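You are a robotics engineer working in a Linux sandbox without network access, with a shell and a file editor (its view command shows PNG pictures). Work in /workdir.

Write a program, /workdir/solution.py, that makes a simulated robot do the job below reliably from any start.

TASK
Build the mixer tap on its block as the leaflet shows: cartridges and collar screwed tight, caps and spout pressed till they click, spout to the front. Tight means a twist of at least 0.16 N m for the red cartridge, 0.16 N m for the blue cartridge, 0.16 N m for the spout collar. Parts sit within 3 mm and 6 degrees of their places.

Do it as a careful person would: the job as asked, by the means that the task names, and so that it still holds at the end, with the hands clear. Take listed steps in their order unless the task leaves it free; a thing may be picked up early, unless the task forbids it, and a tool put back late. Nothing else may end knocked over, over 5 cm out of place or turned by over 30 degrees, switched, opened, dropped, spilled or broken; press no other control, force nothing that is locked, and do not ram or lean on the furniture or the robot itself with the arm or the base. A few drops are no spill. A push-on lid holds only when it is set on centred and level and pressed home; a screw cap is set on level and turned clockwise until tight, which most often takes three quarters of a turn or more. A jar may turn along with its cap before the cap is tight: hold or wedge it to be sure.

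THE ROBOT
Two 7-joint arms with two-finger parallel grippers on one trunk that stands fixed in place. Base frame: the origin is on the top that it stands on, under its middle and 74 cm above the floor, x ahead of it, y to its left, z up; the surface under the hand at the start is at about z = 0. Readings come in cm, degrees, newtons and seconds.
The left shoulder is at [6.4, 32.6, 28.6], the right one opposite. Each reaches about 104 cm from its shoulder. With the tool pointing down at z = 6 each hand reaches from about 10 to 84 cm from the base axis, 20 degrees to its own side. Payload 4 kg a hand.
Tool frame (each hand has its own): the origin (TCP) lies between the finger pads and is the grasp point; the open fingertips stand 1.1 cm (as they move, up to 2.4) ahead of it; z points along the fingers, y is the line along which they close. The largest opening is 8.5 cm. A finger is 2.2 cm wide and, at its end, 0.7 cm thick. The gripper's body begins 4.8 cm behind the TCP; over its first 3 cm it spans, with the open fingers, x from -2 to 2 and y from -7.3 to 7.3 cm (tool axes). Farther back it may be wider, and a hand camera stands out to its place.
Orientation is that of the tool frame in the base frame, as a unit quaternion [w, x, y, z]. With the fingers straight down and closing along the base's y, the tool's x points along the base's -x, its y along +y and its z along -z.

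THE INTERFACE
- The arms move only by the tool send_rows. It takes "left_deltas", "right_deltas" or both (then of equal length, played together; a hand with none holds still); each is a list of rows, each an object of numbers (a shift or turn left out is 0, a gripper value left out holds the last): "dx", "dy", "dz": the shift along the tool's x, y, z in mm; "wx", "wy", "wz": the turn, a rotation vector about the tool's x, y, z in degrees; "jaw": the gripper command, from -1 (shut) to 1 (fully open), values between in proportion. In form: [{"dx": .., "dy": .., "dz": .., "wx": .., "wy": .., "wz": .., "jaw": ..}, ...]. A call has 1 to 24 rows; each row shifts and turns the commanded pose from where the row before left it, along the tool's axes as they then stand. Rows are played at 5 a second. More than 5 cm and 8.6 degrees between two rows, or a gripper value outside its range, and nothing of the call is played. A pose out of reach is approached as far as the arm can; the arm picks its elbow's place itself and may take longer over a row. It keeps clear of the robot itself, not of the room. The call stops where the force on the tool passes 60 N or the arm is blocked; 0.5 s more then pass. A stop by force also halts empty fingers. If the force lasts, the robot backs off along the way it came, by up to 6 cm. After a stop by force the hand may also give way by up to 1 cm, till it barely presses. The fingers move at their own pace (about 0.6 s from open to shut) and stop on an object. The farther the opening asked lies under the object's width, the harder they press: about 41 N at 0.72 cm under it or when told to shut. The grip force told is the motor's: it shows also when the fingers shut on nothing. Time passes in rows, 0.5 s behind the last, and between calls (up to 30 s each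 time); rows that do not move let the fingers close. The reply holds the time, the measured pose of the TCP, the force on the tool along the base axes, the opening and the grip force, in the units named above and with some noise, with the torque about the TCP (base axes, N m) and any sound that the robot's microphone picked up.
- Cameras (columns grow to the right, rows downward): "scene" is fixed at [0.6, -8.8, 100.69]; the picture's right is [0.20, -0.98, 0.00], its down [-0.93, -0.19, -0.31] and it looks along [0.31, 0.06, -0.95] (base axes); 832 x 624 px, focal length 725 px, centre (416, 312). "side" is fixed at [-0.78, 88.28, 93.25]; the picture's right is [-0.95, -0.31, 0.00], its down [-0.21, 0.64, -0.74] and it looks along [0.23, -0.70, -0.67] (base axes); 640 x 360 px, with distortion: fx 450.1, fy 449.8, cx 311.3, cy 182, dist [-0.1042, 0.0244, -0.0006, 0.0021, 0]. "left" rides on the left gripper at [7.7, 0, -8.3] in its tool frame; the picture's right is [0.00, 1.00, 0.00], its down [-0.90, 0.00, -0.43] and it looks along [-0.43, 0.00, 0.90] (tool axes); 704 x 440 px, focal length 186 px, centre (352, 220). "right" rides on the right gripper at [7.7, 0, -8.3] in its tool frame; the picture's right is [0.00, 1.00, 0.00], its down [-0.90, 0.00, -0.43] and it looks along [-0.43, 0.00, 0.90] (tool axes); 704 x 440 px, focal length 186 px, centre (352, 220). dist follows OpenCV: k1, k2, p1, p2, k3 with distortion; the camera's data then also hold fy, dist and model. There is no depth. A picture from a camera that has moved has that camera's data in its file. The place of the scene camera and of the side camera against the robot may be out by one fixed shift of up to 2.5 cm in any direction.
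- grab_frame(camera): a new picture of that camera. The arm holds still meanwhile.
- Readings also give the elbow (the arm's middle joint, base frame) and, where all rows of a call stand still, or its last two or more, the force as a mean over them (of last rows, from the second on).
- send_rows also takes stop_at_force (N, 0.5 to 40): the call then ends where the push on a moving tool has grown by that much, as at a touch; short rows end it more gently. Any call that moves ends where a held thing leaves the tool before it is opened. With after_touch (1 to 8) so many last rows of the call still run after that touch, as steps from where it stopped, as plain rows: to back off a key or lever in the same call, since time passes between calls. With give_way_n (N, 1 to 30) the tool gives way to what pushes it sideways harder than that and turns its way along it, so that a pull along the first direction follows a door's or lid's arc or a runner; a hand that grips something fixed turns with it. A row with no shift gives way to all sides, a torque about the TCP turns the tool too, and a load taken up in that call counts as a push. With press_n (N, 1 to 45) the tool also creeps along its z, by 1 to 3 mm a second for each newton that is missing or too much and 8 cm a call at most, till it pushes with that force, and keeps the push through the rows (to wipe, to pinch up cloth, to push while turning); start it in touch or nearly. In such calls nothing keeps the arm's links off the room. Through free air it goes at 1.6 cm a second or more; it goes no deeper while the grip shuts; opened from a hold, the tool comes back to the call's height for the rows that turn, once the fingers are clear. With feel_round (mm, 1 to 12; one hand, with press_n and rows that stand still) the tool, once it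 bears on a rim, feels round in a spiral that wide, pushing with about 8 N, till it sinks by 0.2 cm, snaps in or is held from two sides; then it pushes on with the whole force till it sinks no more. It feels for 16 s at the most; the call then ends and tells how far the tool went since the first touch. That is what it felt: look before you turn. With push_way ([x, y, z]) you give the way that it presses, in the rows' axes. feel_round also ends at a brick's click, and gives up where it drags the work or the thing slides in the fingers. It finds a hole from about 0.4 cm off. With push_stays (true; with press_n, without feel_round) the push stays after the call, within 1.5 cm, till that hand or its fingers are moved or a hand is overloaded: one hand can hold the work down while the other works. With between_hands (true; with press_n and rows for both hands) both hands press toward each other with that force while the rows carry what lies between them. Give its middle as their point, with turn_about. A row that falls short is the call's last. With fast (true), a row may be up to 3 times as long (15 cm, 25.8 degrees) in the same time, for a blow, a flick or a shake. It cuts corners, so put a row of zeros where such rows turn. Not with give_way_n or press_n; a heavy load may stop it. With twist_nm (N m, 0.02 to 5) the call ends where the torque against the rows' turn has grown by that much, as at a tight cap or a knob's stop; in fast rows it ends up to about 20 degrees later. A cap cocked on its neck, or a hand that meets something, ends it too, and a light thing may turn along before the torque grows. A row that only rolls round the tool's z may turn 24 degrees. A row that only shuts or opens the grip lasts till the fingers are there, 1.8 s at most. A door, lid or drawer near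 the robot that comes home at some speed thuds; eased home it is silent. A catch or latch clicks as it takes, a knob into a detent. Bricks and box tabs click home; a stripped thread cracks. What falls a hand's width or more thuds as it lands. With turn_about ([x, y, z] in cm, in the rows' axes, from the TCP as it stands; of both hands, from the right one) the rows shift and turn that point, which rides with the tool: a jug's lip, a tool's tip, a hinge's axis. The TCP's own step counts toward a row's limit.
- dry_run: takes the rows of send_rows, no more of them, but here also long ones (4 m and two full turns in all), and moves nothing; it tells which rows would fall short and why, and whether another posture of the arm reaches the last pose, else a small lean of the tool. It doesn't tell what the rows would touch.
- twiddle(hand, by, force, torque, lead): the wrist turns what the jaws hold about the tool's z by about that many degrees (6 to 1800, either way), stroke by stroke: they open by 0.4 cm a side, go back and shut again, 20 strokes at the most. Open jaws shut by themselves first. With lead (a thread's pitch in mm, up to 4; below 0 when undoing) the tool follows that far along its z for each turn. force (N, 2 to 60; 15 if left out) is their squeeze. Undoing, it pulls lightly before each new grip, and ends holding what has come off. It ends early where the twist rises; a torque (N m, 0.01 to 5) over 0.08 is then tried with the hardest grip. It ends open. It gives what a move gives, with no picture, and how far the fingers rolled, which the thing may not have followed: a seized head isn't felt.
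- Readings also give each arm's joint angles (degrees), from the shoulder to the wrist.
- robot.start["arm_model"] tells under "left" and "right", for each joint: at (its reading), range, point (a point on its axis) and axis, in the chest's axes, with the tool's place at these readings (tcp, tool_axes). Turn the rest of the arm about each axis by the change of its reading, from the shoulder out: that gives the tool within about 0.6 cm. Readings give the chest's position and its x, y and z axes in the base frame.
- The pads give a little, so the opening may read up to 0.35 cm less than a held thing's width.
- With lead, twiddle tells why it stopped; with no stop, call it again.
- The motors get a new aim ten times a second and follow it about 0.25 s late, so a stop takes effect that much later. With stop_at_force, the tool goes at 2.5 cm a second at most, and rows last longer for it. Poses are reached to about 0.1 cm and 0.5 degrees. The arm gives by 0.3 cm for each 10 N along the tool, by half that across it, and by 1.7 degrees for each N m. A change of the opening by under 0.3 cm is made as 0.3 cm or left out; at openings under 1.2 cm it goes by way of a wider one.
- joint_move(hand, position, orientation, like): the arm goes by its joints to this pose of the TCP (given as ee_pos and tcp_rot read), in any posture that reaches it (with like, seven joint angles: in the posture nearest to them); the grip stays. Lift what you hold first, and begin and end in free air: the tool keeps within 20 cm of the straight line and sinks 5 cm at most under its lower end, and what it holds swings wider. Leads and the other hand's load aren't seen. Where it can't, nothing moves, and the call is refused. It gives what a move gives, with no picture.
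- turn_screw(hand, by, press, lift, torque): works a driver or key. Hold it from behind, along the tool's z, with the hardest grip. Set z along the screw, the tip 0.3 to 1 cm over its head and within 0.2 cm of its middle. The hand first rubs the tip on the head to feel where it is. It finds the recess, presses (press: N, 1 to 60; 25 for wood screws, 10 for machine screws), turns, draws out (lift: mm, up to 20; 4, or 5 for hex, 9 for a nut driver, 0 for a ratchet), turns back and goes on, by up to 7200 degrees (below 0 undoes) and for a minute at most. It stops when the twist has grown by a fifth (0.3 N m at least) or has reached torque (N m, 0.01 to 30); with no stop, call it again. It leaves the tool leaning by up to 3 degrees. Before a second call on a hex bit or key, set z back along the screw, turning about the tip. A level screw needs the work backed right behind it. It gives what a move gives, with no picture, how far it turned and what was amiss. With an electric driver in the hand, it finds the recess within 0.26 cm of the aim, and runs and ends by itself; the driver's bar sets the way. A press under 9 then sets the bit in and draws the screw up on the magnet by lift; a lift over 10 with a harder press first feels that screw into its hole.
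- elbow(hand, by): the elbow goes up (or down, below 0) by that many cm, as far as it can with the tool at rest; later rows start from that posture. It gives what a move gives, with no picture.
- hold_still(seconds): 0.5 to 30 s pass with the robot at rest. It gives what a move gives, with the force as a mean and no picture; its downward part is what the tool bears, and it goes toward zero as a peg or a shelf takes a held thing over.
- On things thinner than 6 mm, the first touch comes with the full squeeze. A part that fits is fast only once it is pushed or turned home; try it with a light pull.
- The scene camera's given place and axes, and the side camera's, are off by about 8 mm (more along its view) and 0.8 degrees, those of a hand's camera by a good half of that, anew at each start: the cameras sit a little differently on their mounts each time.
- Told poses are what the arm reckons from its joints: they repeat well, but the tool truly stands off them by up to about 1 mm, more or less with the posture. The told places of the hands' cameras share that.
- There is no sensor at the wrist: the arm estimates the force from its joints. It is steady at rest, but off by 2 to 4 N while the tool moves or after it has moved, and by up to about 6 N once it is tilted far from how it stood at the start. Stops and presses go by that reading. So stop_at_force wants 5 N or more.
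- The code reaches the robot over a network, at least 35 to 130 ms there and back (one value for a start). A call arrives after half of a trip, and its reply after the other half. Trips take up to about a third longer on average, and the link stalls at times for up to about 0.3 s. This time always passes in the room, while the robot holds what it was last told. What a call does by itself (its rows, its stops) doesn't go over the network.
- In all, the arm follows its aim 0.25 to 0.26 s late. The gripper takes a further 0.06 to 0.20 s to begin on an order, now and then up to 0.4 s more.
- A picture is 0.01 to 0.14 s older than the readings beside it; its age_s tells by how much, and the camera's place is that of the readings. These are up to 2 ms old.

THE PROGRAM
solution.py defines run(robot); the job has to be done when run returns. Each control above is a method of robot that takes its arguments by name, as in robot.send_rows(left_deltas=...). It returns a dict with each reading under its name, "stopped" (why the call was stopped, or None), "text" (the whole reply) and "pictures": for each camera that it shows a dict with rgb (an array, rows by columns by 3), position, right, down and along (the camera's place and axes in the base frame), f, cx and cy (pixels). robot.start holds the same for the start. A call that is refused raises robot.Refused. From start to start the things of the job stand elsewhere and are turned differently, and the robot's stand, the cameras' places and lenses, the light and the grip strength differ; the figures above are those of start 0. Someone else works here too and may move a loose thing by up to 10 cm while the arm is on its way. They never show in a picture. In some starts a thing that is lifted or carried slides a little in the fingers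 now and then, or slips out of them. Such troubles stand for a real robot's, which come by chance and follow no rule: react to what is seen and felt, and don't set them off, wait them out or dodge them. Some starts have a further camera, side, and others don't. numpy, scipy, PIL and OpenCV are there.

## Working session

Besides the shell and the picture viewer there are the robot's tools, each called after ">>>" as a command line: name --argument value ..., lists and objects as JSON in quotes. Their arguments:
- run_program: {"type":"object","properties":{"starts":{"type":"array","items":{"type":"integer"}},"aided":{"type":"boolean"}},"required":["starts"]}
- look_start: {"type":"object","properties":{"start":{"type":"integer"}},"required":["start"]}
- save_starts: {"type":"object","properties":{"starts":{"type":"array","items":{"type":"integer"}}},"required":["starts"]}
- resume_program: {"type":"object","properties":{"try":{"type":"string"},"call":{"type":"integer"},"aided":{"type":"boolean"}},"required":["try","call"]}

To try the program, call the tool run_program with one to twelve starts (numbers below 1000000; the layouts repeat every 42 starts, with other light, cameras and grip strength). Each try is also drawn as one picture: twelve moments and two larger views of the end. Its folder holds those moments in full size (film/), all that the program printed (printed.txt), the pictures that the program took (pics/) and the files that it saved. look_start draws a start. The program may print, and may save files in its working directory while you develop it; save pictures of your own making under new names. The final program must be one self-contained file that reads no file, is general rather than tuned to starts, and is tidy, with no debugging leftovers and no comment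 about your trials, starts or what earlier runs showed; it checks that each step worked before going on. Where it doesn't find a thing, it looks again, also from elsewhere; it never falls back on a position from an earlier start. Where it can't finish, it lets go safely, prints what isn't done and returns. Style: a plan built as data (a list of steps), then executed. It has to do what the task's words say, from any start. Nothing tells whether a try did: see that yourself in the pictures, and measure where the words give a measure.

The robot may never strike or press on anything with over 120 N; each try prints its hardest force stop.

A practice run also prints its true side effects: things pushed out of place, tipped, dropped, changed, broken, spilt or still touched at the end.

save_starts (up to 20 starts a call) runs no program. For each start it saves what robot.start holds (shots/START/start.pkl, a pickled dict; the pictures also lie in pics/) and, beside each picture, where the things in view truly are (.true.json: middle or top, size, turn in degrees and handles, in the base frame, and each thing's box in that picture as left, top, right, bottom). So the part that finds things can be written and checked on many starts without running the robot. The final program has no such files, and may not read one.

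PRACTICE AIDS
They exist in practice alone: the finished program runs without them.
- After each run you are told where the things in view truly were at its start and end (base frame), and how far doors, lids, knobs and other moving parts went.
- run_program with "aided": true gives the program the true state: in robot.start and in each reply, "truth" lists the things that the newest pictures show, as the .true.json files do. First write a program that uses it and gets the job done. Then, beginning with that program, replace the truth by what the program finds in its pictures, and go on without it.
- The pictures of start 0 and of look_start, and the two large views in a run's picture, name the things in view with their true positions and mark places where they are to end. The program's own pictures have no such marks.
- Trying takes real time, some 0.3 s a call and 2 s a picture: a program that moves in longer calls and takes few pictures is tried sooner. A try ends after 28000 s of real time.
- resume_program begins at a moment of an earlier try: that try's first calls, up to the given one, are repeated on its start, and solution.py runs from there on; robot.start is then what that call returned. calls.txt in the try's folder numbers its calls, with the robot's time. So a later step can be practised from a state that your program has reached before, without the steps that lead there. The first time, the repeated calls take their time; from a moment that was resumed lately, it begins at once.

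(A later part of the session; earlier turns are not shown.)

```bash
cd /workdir && cat src/a_geom.py src/b_vision.py
```

```text
"""Builds the mixer tap on its block, step by step as the leaflet shows.

Lengths are in cm and angles in degrees, in the robot's base frame unless a name says otherwise.
"""
import itertools
from contextlib import suppress
from dataclasses import dataclass, field, replace

import cv2
import numpy as np
from scipy import ndimage
from scipy.optimize import least_squares
from scipy.spatial.transform import Rotation

cv2.setNumThreads(1)

# ----------------------------------------------------------------------------------------------
# Geometry
# ----------------------------------------------------------------------------------------------

X, Y, UP = np.eye(3)
DOWN = np.diag([-1.0, 1.0, -1.0])


def unit(v):
    v = np.asarray(v, float)
    return v / np.maximum(np.linalg.norm(v, axis=-1, keepdims=True), 1e-9)


def norm(v):
    return np.linalg.norm(v, axis=-1)


def wrap(angle, period=360.0):
    return (angle + period / 2) % period - period / 2


def turn(axis, angle):
    return cv2.Rodrigues(unit(axis) * np.radians(angle))[0]


def heading(angle):
    return np.array([np.cos(np.radians(angle)), np.sin(np.radians(angle)), 0.0])


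def bearing(v):
    return np.degrees(np.arctan2(v[1], v[0]))


def angle_between(a, b):
    return np.degrees(np.arccos(np.clip(unit(a) @ unit(b), -1, 1)))


def swing(a, b):
    """The shortest rotation that takes direction a to direction b."""
    axis = np.cross(unit(a), unit(b))
    if norm(axis) < 1e-9:
        return np.eye(3) if np.dot(a, b) > 0 else turn(np.cross(a, [0.6, 0.48, 0.64]), 180)
    return turn(axis, angle_between(a, b))


def tool_axes(yaw, pitch=0.0):
    """A tool that points down with level jaws; a positive pitch raises the side with the camera."""
    return turn(UP, yaw) @ DOWN @ turn(Y, pitch)


def at_height(p, z):
    return np.array([p[0], p[1], z], float)


@dataclass
class Pose:
    p: np.ndarray
    R: np.ndarray

    def __call__(self, points):
        return np.asarray(points, float) @ self.R.T + self.p

    def __matmul__(self, other):
        return Pose(self(other.p), self.R @ other.R)

    def inverse(self):
        return Pose(-self.R.T @ self.p, self.R.T)

    def shifted(self, by):
        return Pose(self.p + by, self.R)

    @property
    def axis(self):
        return self.R[:, 2]


class Trouble(Exception):
    """A move or a step did not go as it should."""


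class NoWay(Trouble):
    """A move was not begun, as it would not have been safe."""


# ----------------------------------------------------------------------------------------------
# Pictures, and the outlines that shapes make in them
# ----------------------------------------------------------------------------------------------

def sample(image, uv):
    """Interpolated image values at the pixel positions uv[..., 2]; zero outside the image."""
    flat = np.asarray(uv, np.float32).reshape(-1, 2)
    count = len(flat)
    flat = np.pad(flat, ((0, -count % 512 or 512 * (count == 0)), (0, 0))).reshape(-1, 512, 2)
    values = cv2.remap(image, flat, None, cv2.INTER_LINEAR, borderMode=cv2.BORDER_CONSTANT, borderValue=0)
    return values.reshape(-1, *image.shape[2:])[:count].reshape(np.shape(uv)[:-1] + image.shape[2:])


class View:
    """One picture with its camera. A hand camera's view also knows its tool and where the fingers are."""

    def __init__(self, picture, tool=None, opening=None, mount=None):
        self.rgb = np.asarray(picture["rgb"], np.uint8)[..., :3]
        axes = np.column_stack([picture[k] for k in ("right", "down", "along")]).astype(float)
        self.told = Pose(np.array(picture["position"], float), Rotation.from_matrix(axes).as_matrix())
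        self.focal = np.array([picture["f"], picture.get("fy", picture["f"])], float)
        self.centre = np.array([picture["cx"], picture["cy"]], float) - 0.5
        self.dist = picture.get("dist")
        self.tool, self.opening = tool, opening
        self.remount(mount)
        self.free = np.ones(self.rgb.shape[:2], np.uint8)
        self.free[:2] = self.free[-2:] = self.free[:, :2] = self.free[:, -2:] = 0
        if tool is not None:
            for corners in hand_boxes(opening):
                self.hide(tool(corners), 2 if mount else 8)
        self.brightness = np.percentile(self.tone().mean(-1)[self.free > 0], 75)
        self._edges = None

    def remount(self, mount):
        self.pose = self.told @ mount if mount else self.told
        self.eye = self.pose.p

    def hull(self, points):
        """The outline in the picture of the points' convex hull, as far as it lies before the camera."""
        depth = (points - self.eye) @ self.pose.axis - 1.0
        before, behind = depth > 0, depth <= 0
        share = (depth[before, None] / (depth[before, None] - depth[behind]))[..., None]
        cuts = points[before, None] * (1 - share) + points[behind] * share
        uv = self.project(np.vstack([points[before], cuts.reshape(-1, 3)])) if before.any() else np.full((1, 2), -50)
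        return cv2.convexHull(uv.round().astype(np.int32))

    def hide(self, points, margin=1):
        """Marks the convex hull of the points as covering whatever lies behind it."""
        hull = self.hull(points)
        cv2.fillConvexPoly(self.free, hull, 0)
        cv2.polylines(self.free, [hull], True, 0, 2 * margin - 1)

    def discount(self, slab):
        """Wipes out the edges of a slab whose place is known."""
        keep = np.ones_like(self.free)
        for z in (slab.low, slab.high):
            cv2.polylines(keep, [self.hull(replace(slab, low=z, high=z).corners())], True, 0, 2)
        self._edges = self.edges * keep[..., None]

    def project(self, points):
        local = (np.asarray(points, float) - self.eye) @ self.pose.R
        ab = local[..., :2] / np.maximum(local[..., 2:], 1e-2)
        if self.dist is not None:
            k1, k2, p1, p2, k3 = self.dist
            a, b = np.clip(ab[..., 0], -1.3, 1.3), np.clip(ab[..., 1], -1.3, 1.3)
            r = a * a + b * b
            s = 1 + r * (k1 + r * (k2 + r * k3))
            ab = np.stack([a * s + 2 * p1 * a * b + p2 * (r + 2 * a * a), b * s + 2 * p2 * a * b + p1 * (r + 2 * b * b)], -1)
        return ab * self.focal + self.centre

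    def sees(self, points):
        return sample(self.free, self.project(points)) > 0

    def tone(self):
        """Log colour, so that contrast does not depend on the brightness."""
        return np.log(self.rgb.astype(np.float32) + 14)

    def colour(self, points):
        return sample(self.rgb, self.project(points)).astype(float)

    @property
    def edges(self):
        """Per pixel: the edge's doubled direction as cosine and sine, near 1 on the crest of any clear edge,
        and the same scaled by the contrast."""
        if self._edges is None:
            tone = cv2.GaussianBlur(self.tone(), (0, 0), 0.7)
            gx, gy = (cv2.Scharr(tone, cv2.CV_32F, *order, scale=1 / 32) for order in ((1, 0), (0, 1)))
            xx, yy, xy = (cv2.transform(a * b, np.ones((1, 3)) / 3) for a, b in ((gx, gx), (gy, gy), (gx, gy)))
            power = xx + yy
            floor = 5 * np.median(power[::4, ::4]) + 0.012 ** 2
            crest = cv2.dilate(power, np.ones((3, 3), np.uint8)) + floor
            self._edges = np.dstack([(xx - yy) / crest, 2 * xy / crest, xx - yy, 2 * xy])
        return self._edges


@dataclass
class Tube:
    """A round piece of a shape, along the z axis of its frame. Its rims name the ends that show as edges.
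    A mirror's outline shows less than that of a painted piece, and least where it stands upright."""
    radius: float
    low: float
    high: float
    bore: float = 0.0
    rims: str = "low high"
    frame: Pose = field(default_factory=lambda: offset(0))
    shows: float = 1.0

    def outline(self, eyes, spacing):
        """Points and tangents of the rims and of the two side lines, for each eye."""
        points, tangents = [], []
        for end in self.rims.split():
            for r in filter(None, (self.radius, self.bore)):
                a = np.linspace(0, 2 * np.pi, max(8, int(2 * np.pi * r / spacing)), endpoint=False)
                ring = np.stack([r * np.cos(a), r * np.sin(a), np.full_like(a, getattr(self, end))], -1)
                points.append(np.broadcast_to(ring, (len(eyes), *ring.shape)))
                tangents.append(np.broadcast_to(np.stack([-np.sin(a), np.cos(a), 0 * a], -1), points[-1].shape))
        local = self.frame.inverse()(eyes)
        spread = np.arccos(np.clip(self.radius / np.maximum(norm(local[:, :2]), 1e-6), 0, 1))
        count = max(1, int((self.high - self.low) / spacing))
        z = self.low + (np.arange(count) + 0.5) / count * (self.high - self.low)
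        for side in (-1, 1):
            a = (np.arctan2(local[:, 1], local[:, 0]) + side * spread)[:, None]
            points.append(np.stack(np.broadcast_arrays(self.radius * np.cos(a), self.radius * np.sin(a), z), -1))
            tangents.append(np.broadcast_to(UP, points[-1].shape))
        return self.frame(np.concatenate(points, 1)), np.concatenate(tangents, 1) @ self.frame.R.T

    def blocks(self, points, eyes, skin=0.02):
        """Whether the sight lines from the points to the eyes pass through the tube."""
        back = self.frame.inverse()
        p = back(points)
        d = back(eyes) - p
        dz = np.where(np.abs(d[..., 2]) < 1e-6, 1e-6, d[..., 2])
        ta, tb = (self.low + skin - p[..., 2]) / dz, (self.high - skin - p[..., 2]) / dz
        t0, t1 = np.maximum(np.minimum(ta, tb), 0), np.minimum(np.maximum(ta, tb), 1)
        a = d[..., 0] ** 2 + d[..., 1] ** 2 + 1e-9
        b = p[..., 0] * d[..., 0] + p[..., 1] * d[..., 1]
        c = p[..., 0] ** 2 + p[..., 1] ** 2
        nearest, first, last = (c + t * (2 * b + a * t) for t in (np.minimum(np.maximum(-b / a, t0), t1), t0, t1))
        hit = (t1 > t0) & (nearest < (self.radius - skin) ** 2)
        return hit & (np.maximum(first, last) > (self.bore + skin) ** 2) if self.bore else hit

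    def corners(self):
        return self.frame([self.radius * heading(a) + z * UP for a in range(0, 360, 30) for z in (self.low, self.high)])

    def distance(self, points):
        p = (points - self.frame.p) @ self.frame.R
        return outside(norm(p[..., :2]) - self.radius, np.maximum(self.low - p[..., 2], p[..., 2] - self.high))


@dataclass
class Slab:
    """A box whose top face gives its outline."""
    half: tuple
    low: float
    high: float
    frame: Pose = field(default_factory=lambda: offset(0))
    shows: float = 1.0

    def outline(self, eyes, spacing):
        points, tangents = [], []
        for k, side in itertools.product((0, 1), (-1, 1)):
            along = np.arange(0.3 - self.half[k], self.half[k] - 0.29, 3 * spacing)
            line = np.outer(along, np.eye(3)[k]) + side * self.half[1 - k] * np.eye(3)[1 - k]
            facing = side * self.frame.inverse()(eyes)[:, 1 - k] > self.half[1 - k]
            points.append(line + np.where(facing, self.low, self.high)[:, None, None] * UP)
            tangents.append(np.broadcast_to(np.eye(3)[k], points[-1].shape))
        return self.frame(np.concatenate(points, 1)), np.concatenate(tangents, 1) @ self.frame.R.T

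    def blocks(self, points, eyes, skin=0.03):
        back = self.frame.inverse()
        p = back(points)
        d = back(eyes) - p
        d = np.where(np.abs(d) < 1e-6, 1e-6, d)
        ta = (np.array([-self.half[0], -self.half[1], self.low]) + skin - p) / d
        tb = (np.array([self.half[0], self.half[1], self.high]) - skin - p) / d
        return (np.minimum(np.maximum(ta, tb).min(-1), 1) > np.maximum(np.minimum(ta, tb).max(-1), 0)) & (self.high > self.low)

    def corners(self):
        return self.frame(list(itertools.product(*((-half, half) for half in self.half), (self.low, self.high))))

    def distance(self, points):
        x, y, z = np.moveaxis((points - self.frame.p) @ self.frame.R, -1, 0)
        return outside(outside(np.abs(x) - self.half[0], np.abs(y) - self.half[1]), np.maximum(self.low - z, z - self.high))


def outside(a, b):
    """The signed distance from a solid, given those from two of its bounds that meet squarely."""
    return np.hypot(np.maximum(a, 0), np.maximum(b, 0)) + np.minimum(np.maximum(a, b), 0)


def offset(x, y=0.0, z=0.0):
    return Pose(np.array([x, y, z], float), np.eye(3))


def rod(a, b, radius, rims="", shows=1.0):
    way = np.subtract(b, a)
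    return Tube(radius, 0.0, norm(way), 0.0, rims, Pose(np.array(a, float), swing(UP, way)), shows)


def placed(pieces, pose):
    return [replace(piece, frame=pose @ piece.frame) for piece in pieces]


def outlines(pieces, view, places, turns, spacing=0.2, screens=()):
    """The outline of a shape for many poses at once: its points in space, the image normals, and which are seen."""
    eyes = np.einsum("hi,hij->hj", view.eye - places, turns)
    points, tangents = zip(*(piece.outline(eyes, spacing) for piece in pieces))
    counts = [each.shape[1] for each in points]
    shows = np.repeat([piece.shows for piece in pieces], counts)
    upright = turns[:, 2] @ np.repeat([piece.frame.axis for piece in pieces], counts, axis=0).T
    points, tangents = np.concatenate(points, 1), np.concatenate(tangents, 1)
    seen = np.ones(points.shape[:2], bool)
    for piece in pieces:
        seen &= ~piece.blocks(points, eyes[:, None])
    points, tangents = points @ turns.transpose(0, 2, 1) + places[:, None], tangents @ turns.transpose(0, 2, 1)
    for piece in screens:
        seen &= ~piece.blocks(points, view.eye)
    uv = view.project(points)
    step = (view.project(points + 0.01 * tangents) - uv) * 100
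    weight = seen * norm(step) * norm(points - view.eye) / view.focal[0]
    return points, uv, unit(step[..., ::-1] * [1, -1]), np.minimum(weight, 1.0) * shows ** (1 + 2 * np.maximum(upright, 0))


def doubled(normals):
    return np.stack([normals[..., 0] ** 2 - normals[..., 1] ** 2, 2 * normals[..., 0] * normals[..., 1]], -1)


def outline(pieces, pose, view, spacing=0.15, screens=()):
    """The seen outline of a shape in one pose."""
    points, uv, normals, weight = (a[0] for a in outlines(pieces, view, pose.p[None], pose.R[None], spacing, screens))
    keep = (weight > 0.05) & (sample(view.free, uv) > 0)
    return points[keep], uv[keep], normals[keep], weight[keep]


def agreement(pieces, pose, views, screens=(), spacing=0.15):
    """How well the outline lies on edges of the pictures, from about 0 to 1."""
    total = count = 0.0
    for view in views:
        _, uv, normals, weight = outline(pieces, pose, view, spacing, screens)
        total += weight @ (sample(view.edges, uv)[:, :2] * doubled(normals)).sum(-1)
        count += weight.sum()
    return total / (count + 3.0)


def edge_offsets(view, uv, normals, reach):
    """For each outline point: how far along its normal the best edge lies, in pixels, and how clear that is."""
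    steps = np.arange(-reach - 0.5, reach + 0.6, 0.5)
    found = sample(view.edges, uv[:, None] + steps[:, None] * normals[:, None])
    clear, power = ((found[..., k:k + 2] * doubled(normals)[:, None]).sum(-1) for k in (0, 2))
    power = np.sqrt(np.maximum(power, 0))
    crest = (power[:, 1:-1] >= power[:, :-2]) & (power[:, 1:-1] > power[:, 2:])
    merit = crest * np.maximum(clear[:, 1:-1], 0) * np.sqrt(power[:, 1:-1]) * np.exp(-(steps[1:-1] / reach) ** 2)
    i, k = np.arange(len(uv)), merit.argmax(1) + 1
    before, at, after = power[i, k - 1], power[i, k], power[i, k + 1]
    shift = 0.25 * (after - before) / np.maximum(2 * at - before - after, 1e-6)
    return steps[k] + np.clip(shift, -0.25, 0.25), np.where(merit[i, k - 1] > 0, np.clip(clear[i, k], 0, 1), 0)


def motion_rows(view, points, uv, normals, pivot):
    """Pixels moved along the normals for each cm of shift and each radian of turn about the pivot."""
    slope = np.stack([((view.project(points + 0.01 * e) - uv) * normals).sum(-1) * 100 for e in np.eye(3)], -1)
    return np.hstack([slope, np.cross(points - pivot, slope)])


def refine(pieces, pose, views, freedom, screens=(), reaches=(2.5, 2, 1.5, 1.5, 1, 1), spacing=0.15):
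    """Moves a shape onto the nearest edges. The freedom tells how far it may plausibly shift (cm) and turn (degrees)
    along the base's axes, or lists such ways as rows."""
    ways = np.array(freedom, float)
    ways = (np.diag(ways) if ways.ndim == 1 else ways) * [1, 1, 1, *[np.pi / 180] * 3]
    gone = np.zeros(len(ways))
    for reach in reaches:
        rows, offsets, weights = [], [], []
        for view in views:
            points, uv, normals, weight = outline(pieces, pose, view, spacing, screens)
            gap, clear = edge_offsets(view, uv, normals, reach)
            rows.append(motion_rows(view, points, uv, normals, pose.p) @ ways.T)
            offsets.append(gap)
            weights.append(weight * clear)
        A, b, weight = np.vstack(rows), np.concatenate(offsets), np.concatenate(weights)
        step = np.zeros(len(ways))
        for softness in (reach, 0.5 * reach, 0.4 * reach):
            w = weight / (1 + ((b - A @ step) / softness) ** 2)
            step = np.linalg.solve((A.T * w) @ A + np.eye(len(ways)), (A.T * w) @ b - gone)
        gone += step
        move = step @ ways
        pose = Pose(pose.p + move[:3], cv2.Rodrigues(move[3:])[0] @ pose.R)
    return pose


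def scan(pieces, views, places, turns, shifts, screens=(), spacing=0.2):
    """The agreement for every pose (place and turn) moved by every shift."""
    total, count = np.zeros((len(turns), len(shifts))), np.full((len(turns), 1), 3.0)
    for view in views:
        _, uv, normals, weight = outlines(pieces, view, places, turns, spacing, screens)
        weight = weight * (sample(view.free, uv) > 0)
        if not weight.any():
            continue
        middle = places.mean(0)
        moves = view.project(middle + shifts) - view.project(middle)
        pad = np.minimum(np.ceil(np.abs(moves).max(0)), 200).astype(int) + 1
        low = np.floor(uv[weight > 0].min(0)).astype(int)
        size = np.ceil(uv[weight > 0].max(0)).astype(int) - low + 2
        shift = np.float32([[1, 0, pad[0] - low[0]], [0, 1, pad[1] - low[1]]])
        patch, free = (cv2.warpAffine(image, shift, tuple(size + 2 * pad), flags=cv2.INTER_NEAREST) for image in (view.edges, view.free))
        patch = patch[..., :2] * free[..., None]
        for h in np.flatnonzero(weight.any(1)):
            keep = weight[h] > 0
            cells = np.round(uv[h, keep] - low).astype(int)
            stencil = np.zeros((size[1], size[0], 2), np.float32)
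            np.add.at(stencil, (cells[:, 1], cells[:, 0]), doubled(normals[h, keep]) * weight[h, keep, None])
            total[h] += sample(cv2.matchTemplate(patch, stencil, cv2.TM_CCORR), moves + pad)
        count += weight.sum(1, keepdims=True)
    return total / count


def grid(reach, step):
    a = np.arange(-reach, reach + step / 2, step)
    points = np.stack(np.broadcast_arrays(a[:, None], a, 0.0), -1).reshape(-1, 3)
    return points[norm(points) <= reach + 1e-6]


def tip_reach(opening):
    """How far the fingertips stand ahead of the TCP; the fingers swing on links."""
    return np.sqrt(5.75 ** 2 - (opening / 2 - 0.57) ** 2) - 3.3


def hand_boxes(opening):
    """Corners of convex pieces that cover the fingers and the palm, in the tool's frame."""
    half, tip = opening / 2, tip_reach(opening) - 0.3
    pieces = [list(itertools.product((-2.0, 2.0), (-3.8, 3.8), (-4.8, -8.0))), list(itertools.product((-3.6, 3.6), (-2.0, 2.0), (-6.0, -8.0)))]
    for side in (-1, 1):
        pieces.append(list(itertools.product((-1.1, 1.1), (side * half, side * (half + 0.65)), (tip, tip - 3.5))))
        pieces.append(list(itertools.product((-0.75, 0.75), (side * half, side * (half + 1.4)), (tip - 0.6, tip - 4.5))))
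        pieces.append(list(itertools.product((-1.95, 1.95), (side * (half + 0.1), side * (half + 3.2)), (tip - 4.2, tip - 5.5)))
                      + list(itertools.product((-1.95, 1.95), (side * 0.6, side * (half / 2 + 5.2)), (-7.5,))))
    return [np.array(piece) for piece in pieces]
```

```bash
cd /workdir && cat src/d_search.py src/e_arm.py src/f_room.py
```

```text
# ----------------------------------------------------------------------------------------------
# Finding the parts
# ----------------------------------------------------------------------------------------------

HUES = {"red": 0.0, "orange": -42.0, "blue": 128.0}


def paint_match(view, points, paint):
    """From -1 to 1: how well the picture's colour at the points suits a paint."""
    r, g, b = np.moveaxis(np.log(view.colour(points) + 14), -1, 0)
    strength, light = np.hypot(r - g, b - g), (r + g + b) / 3 - view.brightness
    if paint in HUES:
        miss = np.abs(wrap(np.degrees(np.arctan2(b - g, r - g)) - HUES[paint]))
        return np.clip(np.minimum(strength / 0.15 - 2, (24 - miss) / 8), -1, 1)
    match = np.minimum((0.36 - strength) / 0.1, {"black": -(light + 0.75) / 0.2, "light": (light + 1.0) / 0.3, "grey": (light + 1.4) / 0.3}[paint])
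    return np.clip(match, -1, 1)


def paint_score(kind, pose, views, screens=()):
    """How well the end of the part's first piece, and its body, show the kind's paint."""
    tube, matches = kind.pieces[0], []
    ring = (max(tube.bore, 0.45 * tube.radius) + tube.radius) / 2 * np.array([heading(a) for a in range(0, 360, 30)])
    for view in views:
        height = pose.inverse()(view.eye)[2]
        points = pose(ring + np.clip(height, tube.low, tube.high) * UP)
        seen = view.sees(points)
        for piece in [*placed(kind.pieces[1:], pose), *screens]:
            seen &= ~piece.blocks(points, view.eye)
        matches += list(paint_match(view, points[seen], kind.paint))
    return np.sum(matches) / (len(matches) + 2)


def merit_of(kind, pose, views, screens=()):
    """How strongly the pictures speak for a part in this pose: by how much of its outline shows, and by its colour."""
    found = length = 0.0
    for view in views:
        _, uv, normals, weight = outline(kind.pieces, pose, view, 0.15, screens)
        found += 0.15 * weight @ (sample(view.edges, uv)[:, :2] * doubled(normals)).sum(-1)
        length += 0.15 * weight.sum()
    paint = np.clip(0.6 + 0.8 * paint_score(kind, pose, views, screens), 0, 1.3 if kind.paint in HUES else 1)
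    return paint * found / (length + 4) ** 0.6 / (len(views) + 0.5) ** 0.4


def ways_to_rest(kind):
    """Turns in which a part may stand, lean on an edge, or lie."""
    step = 30 if kind.height < 2 else 12 if kind.round else 45
    tilts = (14, 27) if not kind.round else (14, 90) if kind.height > 5 else (30, 48, 90)
    turns = [np.eye(3)] + [turn(heading(a), tilt) for tilt in tilts for a in range(0, 180 if tilt == 90 and kind.reversible else 360, step)]
    if not kind.reversible and kind.height < 2:
        turns.append(turn(X, 180))
    return np.array([R @ turn(UP, spin) for R in turns for spin in ((0,) if kind.round else range(0, 90, 13))])


def underside(kind, R):
    """How far under its middle a part's lowest point lies, when it is turned so."""
    pieces = placed(kind.pieces, Pose(-R @ (kind.height / 2 * UP), R))
    return -min(piece.frame(z * UP)[2] - piece.radius * norm(piece.frame.axis[:2]) for piece in pieces for z in (piece.low, piece.high))


def best_views(views, place, count=4):
    """The nearest views that show a place."""
    around = place + np.array([X, -X, Y, -Y, UP, -UP])
    return sorted((view for view in views if view.sees(around).all() and norm(view.eye - place) < 42), key=lambda view: norm(view.eye - place))[:count]


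def settle(kind, pose, views, screens, floors):
    """Refines a part's pose, and sets it square on one of the floors if it nearly stands or lies there."""
    centred = placed(kind.pieces, offset(0, 0, -kind.height / 2))
    pose = refine(centred, pose @ offset(0, 0, kind.height / 2), views, (0.5, 0.5, 0.3, 8, 8, 8), screens, (3, 2.2, 1.6, 1.2), 0.25)
    if kind.reversible and pose.axis[2] < 0:
        pose = Pose(pose.p, pose.R @ turn(X, 180))
    options = [(pose, 0.9)] if pose.p[2] - underside(kind, pose.R) > floors[0] - 0.3 else []
    for axis in (UP, -UP, unit(at_height(pose.axis, 0))):
        if angle_between(pose.axis, axis) < 14:
            R = swing(pose.axis, axis) @ pose.R
            rest = Pose(at_height(pose.p, min(np.add(floors, underside(kind, R)), key=lambda z: abs(z - pose.p[2]))), R)
            options.append((refine(centred, rest, views, (0.5, 0.5, 0, 0, 0, 8), screens, (2, 1.4, 1), 0.2), 1.0))
    poses = [(pose @ offset(0, 0, -kind.height / 2), trust * (0.8 if pose.axis[2] < -0.5 else 1)) for pose, trust in options]
    return [Part(kind, pose, trust * merit_of(kind, pose, views, screens)) for pose, trust in poses]


def match_kind(kind, place, reach, views, screens, floors, turns):
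    """The likeliest poses of this kind of part about a place."""
    places = np.array([at_height(place, floors[0] + underside(kind, R)) - kind.height / 2 * R[:, 2] for R in turns])
    shifts = np.vstack([grid(reach, 0.15) + (z - floors[0]) * UP for z in {*floors, np.mean(floors)}])
    scores = scan(kind.pieces, views, places, turns, shifts, screens, 0.25)
    return [part for k in np.argsort(-scores.max(1))[:1 + len(turns) // 20] if scores[k].max() > 0.12
            for part in settle(kind, Pose(places[k] + shifts[scores[k].argmax()], turns[k]), views, screens, floors)]


def unexplained(views, known, region):
    """Places in the region at which all views show curved edges that belong to nothing known, the strongest first."""
    totals, counts = np.zeros((2, 2, *MAP.shape[:2]), np.float32)
    for view in views:
        free = view.free.copy()
        for piece in known:
            cv2.fillConvexPoly(free, view.hull(piece.corners()), 0)
        free = cv2.erode(free, np.ones((5, 5), np.uint8))
        power = norm(view.edges[..., 2:]) + 1e-9
        edges = view.edges[..., 2:] * (np.clip(np.sqrt(power) / 0.07 - 0.3, 0, 1) * free / power)[..., None]
        spread = 0.55 * view.focal[0] / view.eye[2]
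        strength = np.maximum(cv2.GaussianBlur(norm(edges), (0, 0), spread) - norm(cv2.GaussianBlur(edges, (0, 0), spread)), 0)
        for k, z in enumerate((1.6, 5.5)):
            uv = view.project(MAP + z * UP)
            weight = sample(free, uv) / norm(MAP + z * UP - view.eye) ** 3
            totals[k] += weight * np.log(cv2.GaussianBlur(sample(strength, uv), (0, 0), 0.6 / CELL) + 0.003)
            counts[k] += weight
    field = (np.exp(totals / (counts + 1e-12)) * (counts > 36.0 ** -3)).max(0) * region(MAP)
    cells = np.argwhere((field == cv2.dilate(field, np.ones((7, 7), np.uint8))) & (field > 0.008))
    unexplained.field = field
    return [MAP[tuple(cell)] for cell in sorted(cells, key=lambda cell: -field[tuple(cell)])]


def overlap(a, b):
    return any(gaps(load_balls(one.pieces) * [1, 1, 1, 0.4], other.pieces).min() < 0 for one, other in ((a, b), (b, a)))


def find_parts(views, wanted, known, region, floors_at):
    """The wanted kinds of parts, as far as the views show them. Those that clearly stand upright are found first."""
    chosen, found, wanted, tried = [], [], list(wanted), []
    for upright, least in ((True, SURE), (False, SURE), (False, FAIR)):
        solids = known + [piece for part in chosen for piece in part.pieces]
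        for place in unexplained(views, solids, region)[:4 + 2 * len(wanted)]:
            close = best_views(views, place + 2 * UP)
            if not close or any(norm(place - other) < 1 for other in tried):
                continue
            tried += [] if upright else [place]
            spot = place + 1.7 * UP + grid(2.0, 0.3)
            for kind in dict.fromkeys(wanted):
                if np.mean([(paint_match(view, spot, kind.paint) > 0.3).sum() > 4 for view in close]) > 0.4:
                    turns = np.array([R for R in ways_to_rest(kind) if R[2, 2] > 0.99 or not upright])
                    reach = 0.9 + 0.3 * max(2 * kind.radius, kind.height)
                    found += match_kind(kind, place, reach, close, near(solids, place, 12), floors_at(place), turns)
        for part in sorted(found, key=lambda part: -part.merit):
            if part.merit > least and part.kind in wanted and not any(overlap(part, other) for other in chosen):
                chosen.append(part)
                wanted.remove(part.kind)
    find_parts.found = found
    return chosen


FAIR, SURE = 0.7, 1.2


# ----------------------------------------------------------------------------------------------
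# The arms
# ----------------------------------------------------------------------------------------------

WIDEST, NARROW = 8.5, 1.5


class Link:
    """The robot, with its newest readings."""

    def __init__(self, robot):
        self.robot, self.readings = robot, robot.start

    def call(self, control, **arguments):
        try:
            reply = getattr(self.robot, control)(**arguments)
        except self.robot.Refused as refusal:
            raise Trouble(f"{control} was refused: {refusal}")
        if "left_ee_pos" in reply:
            self.readings = reply
        return reply


class Arm:
    UPPER, FORE, HAND = 42.07, 31.44, 30.95
    LIMITS = np.array([170, 120, 170, 141.5, 170, 113, 168])

    def __init__(self, link, side):
        self.link, self.side = link, side
        model = link.readings["arm_model"][side]
        self.shoulder = at_height(model["point"][0], 0) + link.readings["chest position"]
        sign = np.sign(model["axis"][0][2])
        self.signs = np.array([sign, 1, -sign, 1, -sign, 1, -sign])
        self.aim = self.pose
        self.mount = self.block = self.load = self.hold = None

    def read(self, name):
        return np.array(self.link.readings[f"{self.side}_{name}"], float)

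    @property
    def pose(self):
        return Pose(self.read("ee_pos"), Rotation.from_quat(np.roll(self.read("tcp_rot"), -1)).as_matrix())

    @property
    def opening(self):
        return float(self.read("opening"))

    @property
    def gripping(self):
        return self.read("grasp_force") > 4

    @property
    def angles(self):
        return self.read("joint angles") * self.signs

    def posture(self, pose):
        """The joint angles that reach a pose with the elbow on top; None if it is out of reach."""
        wrist = pose.p - self.HAND * pose.axis - self.shoulder
        bend = (wrist @ wrist - self.UPPER ** 2 - self.FORE ** 2) / (2 * self.UPPER * self.FORE)
        if abs(bend) > 0.93 or norm(wrist[:2]) < 9:
            return None
        elbow = np.arccos(bend)
        lean = np.arctan2(norm(wrist[:2]), wrist[2]) - np.arctan2(self.FORE * np.sin(elbow), self.UPPER + self.FORE * bend)
        hand = (turn(UP, bearing(wrist)) @ turn(Y, np.degrees(lean + elbow))).T @ pose.R @ turn(UP, 180)
        angles = np.array([bearing(wrist), np.degrees(lean), 0.0, np.degrees(elbow), bearing(hand[:, 2]),
                           angle_between(hand[:, 2], UP), bearing([-hand[2, 0], hand[2, 1]])])
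        return angles if (np.abs(angles) < self.LIMITS).all() and angles[5] > 8 else None

    def skeleton(self, angles):
        """The elbow, the wrist and the tool's pose for these joint angles."""
        frames = list(itertools.accumulate((turn((UP, Y)[k % 2], a) for k, a in enumerate(angles)), np.matmul))
        elbow = self.shoulder + self.UPPER * frames[1][:, 2]
        wrist = elbow + self.FORE * frames[3][:, 2]
        return elbow, wrist, Pose(wrist + self.HAND * frames[6][:, 2], frames[6] @ turn(UP, 180))

    def finish(self, reply, goal):
        self.aim = self.pose if reply["stopped"] or goal is None else goal
        return reply

    def swing_to(self, goal, angles=None):
        """Goes by the joints, to end near these angles or else with the elbow on top."""
        angles = self.posture(goal) if angles is None else angles
        reply = self.link.call("joint_move", hand=self.side, position=goal.p.tolist(),
                               orientation=np.roll(Rotation.from_matrix(goal.R).as_quat(), 1).tolist(),
                               like=(angles * self.signs).tolist())
        return self.finish(reply, goal)

    def rows(self, poses):
        rows = []
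        for a, b in zip([self.aim, *poses], poses):
            step = a.inverse() @ b
            values = (*(10 * step.p), *np.degrees(cv2.Rodrigues(step.R)[0].ravel()))
            rows.append(dict(zip(("dx", "dy", "dz", "wx", "wy", "wz"), map(float, values))))
        return rows

    def line(self, goal, step=4.5):
        spin = cv2.Rodrigues(goal.R @ self.aim.R.T)[0]
        count = int(max(1, np.ceil(norm(goal.p - self.aim.p) / step), np.ceil(np.degrees(norm(spin.ravel())) / 8.2)))
        return [Pose(self.aim.p + (goal.p - self.aim.p) * t, cv2.Rodrigues(spin * t)[0] @ self.aim.R)
                for t in np.arange(1, count + 1) / count]

    def send(self, rows, goal, **options):
        for k in range(0, len(rows), 24):
            reply = self.link.call("send_rows", **{f"{self.side}_deltas": rows[k:k + 24]}, **options)
            if reply["stopped"]:
                break
        return self.finish(reply, goal)

    def glide(self, goal, step=4.5, **options):
        """Goes in a straight line."""
        return self.send(self.rows(self.line(goal, step)), goal, **options)

    def home_in(self, goal, within=0.04):
        """Goes in a straight line, and then makes up for what the readings say is still missing sideways."""
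        reply = self.glide(goal)
        for _ in range(4):
            miss = at_height(goal.p - self.pose.p, 0)
            if reply["stopped"] or norm(miss) < within:
                break
            reply = self.nudge(0.55 * miss)
        return reply

    def nudge(self, by, step=4.5, **options):
        return self.glide(self.aim.shifted(by), step, **options)

    def roll(self, by):
        count = int(np.ceil(abs(by) / 13))
        return self.send([{"wz": by / count}] * count, self.aim @ level((0, 0), by))

    def feel_down(self, by, step=0.2, force=7):
        """Goes down gently, and tells whether it met something."""
        return bool(self.nudge(-by * UP, step, stop_at_force=force)["stopped"])

    def press(self, force, rows=6, **options):
        """Presses straight down, and tells whether something clicked."""
        reply = self.send([{}] * rows, None, press_n=force, push_way=(-UP @ self.aim.R).tolist(), **options)
        return any(sound in reply["text"].partition("heard")[2] for sound in ("snap", "click"))

    def jaws(self, opening):
        return self.send([{"jaw": float(np.clip(2 * opening / WIDEST - 1, -1, 1))}], self.aim)

    def look(self):
        picture = self.link.call("grab_frame", camera=self.side)["pictures"][self.side]
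        return View(picture, self.pose, self.opening, self.mount)


# ----------------------------------------------------------------------------------------------
# Keeping clear
# ----------------------------------------------------------------------------------------------

def hand_balls(opening):
    """Balls (x, y, z, radius) that make up the hand and the wrist, in the tool's frame. All but the fingers'
    balls are a little larger than life."""
    half, tip = opening / 2, tip_reach(opening)
    balls = [(0, 0, -10, 4.4), (-4, 0, -11, 2.2), (5.5, 0, -11, 2.4), (8.5, 0, -10, 2.6)]
    balls += [(0, 0, z, 4.6) for z in (-14, -18, -22, -26, -31)]
    for side in (-1, 1):
        balls += [(x, side * (half + 0.37), tip - 0.37 - 0.7 * k, 0.37) for x in (-0.73, 0, 0.73) for k in range(4)]
        for x in (-1, 1):
            balls += [(1.05 * x, side * (half + y), tip - 0.05, 0.05) for y in (0.05, 0.7)]
            balls += [(0.6 * x, side * (half + 0.9), tip - z, 0.6) for z in (1.8, 3.0)]
            balls += [(x, side * (half + 1.2), tip - 4.7, 1.1), (0.5 * x, side * (half + 2.3), tip - 5.6, 1.3)]
        balls += [(0, side * (half / 2 + 3.3), -7, 2.3), (5.6, side * 2.6, -14.5, 2.6)]
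    return np.array(balls, float)


def load_balls(pieces):
    return np.array([(*piece.frame(z * UP), piece.radius) for piece in pieces
                     for z in np.linspace(piece.low, piece.high, 2 + int((piece.high - piece.low) / 2))])


def carried(balls, pose):
    return np.column_stack([pose(balls[:, :3]), balls[:, 3]])


def arm_balls(arm, angles, hand):
    elbow, wrist, tool = arm.skeleton(angles)
    limbs = np.vstack([np.linspace(arm.shoulder, elbow, 8)[3:], np.linspace(elbow, wrist, 7)[1:]])
    return np.vstack([carried(hand, tool), np.column_stack([limbs, np.full(len(limbs), 5.5)])])


def arm_pieces(arm, angles):
    elbow, wrist, tool = arm.skeleton(angles)
    return [rod(arm.shoulder, elbow, 6.5), rod(elbow, wrist, 6.5), rod(wrist - 5 * tool.axis, tool(2 * UP), 7.3), rod(tool([5, 0, -11]), tool([11, 0, -11]), 5)]


def gaps(balls, solids):
    """The gap to each solid, for each set of balls in balls[..., ball, 4]."""
    return np.array([(solid.distance(balls[..., :3]) - balls[..., 3]).min(-1) for solid in solids])


def sweep(arm, start, end, hand):
    """The arm's balls at every few degrees of a move by the joints."""
    return np.array([arm_balls(arm, angles, hand) for angles in np.linspace(start, end, 2 + int(np.abs(end - start).max() / 6))])


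def fixtures(station, arms):
    """The table, the wall and its ledge, the arms' columns and the robot's mast."""
    room = [Slab((200, 200), -10.0, 0.0), Slab((20, 200), 0.0, 200.0, offset(57)), Slab((20, 200), 66.0, 120.0, offset(34))]
    columns = [Tube(radius, low, high, frame=offset(*arm.shoulder[:2])) for arm in arms for radius, low, high in ((5, 0, 20), (7.5, 20, 34))]
    mast = [Tube(6.0, 0.0, 12.0), Slab((10.5, 3.5), 9.0, 14.0, offset(-1)), rod((0, 0, 12), (-20, 0, 97), 3.0)]
    return placed(room, station) + columns + mast
```

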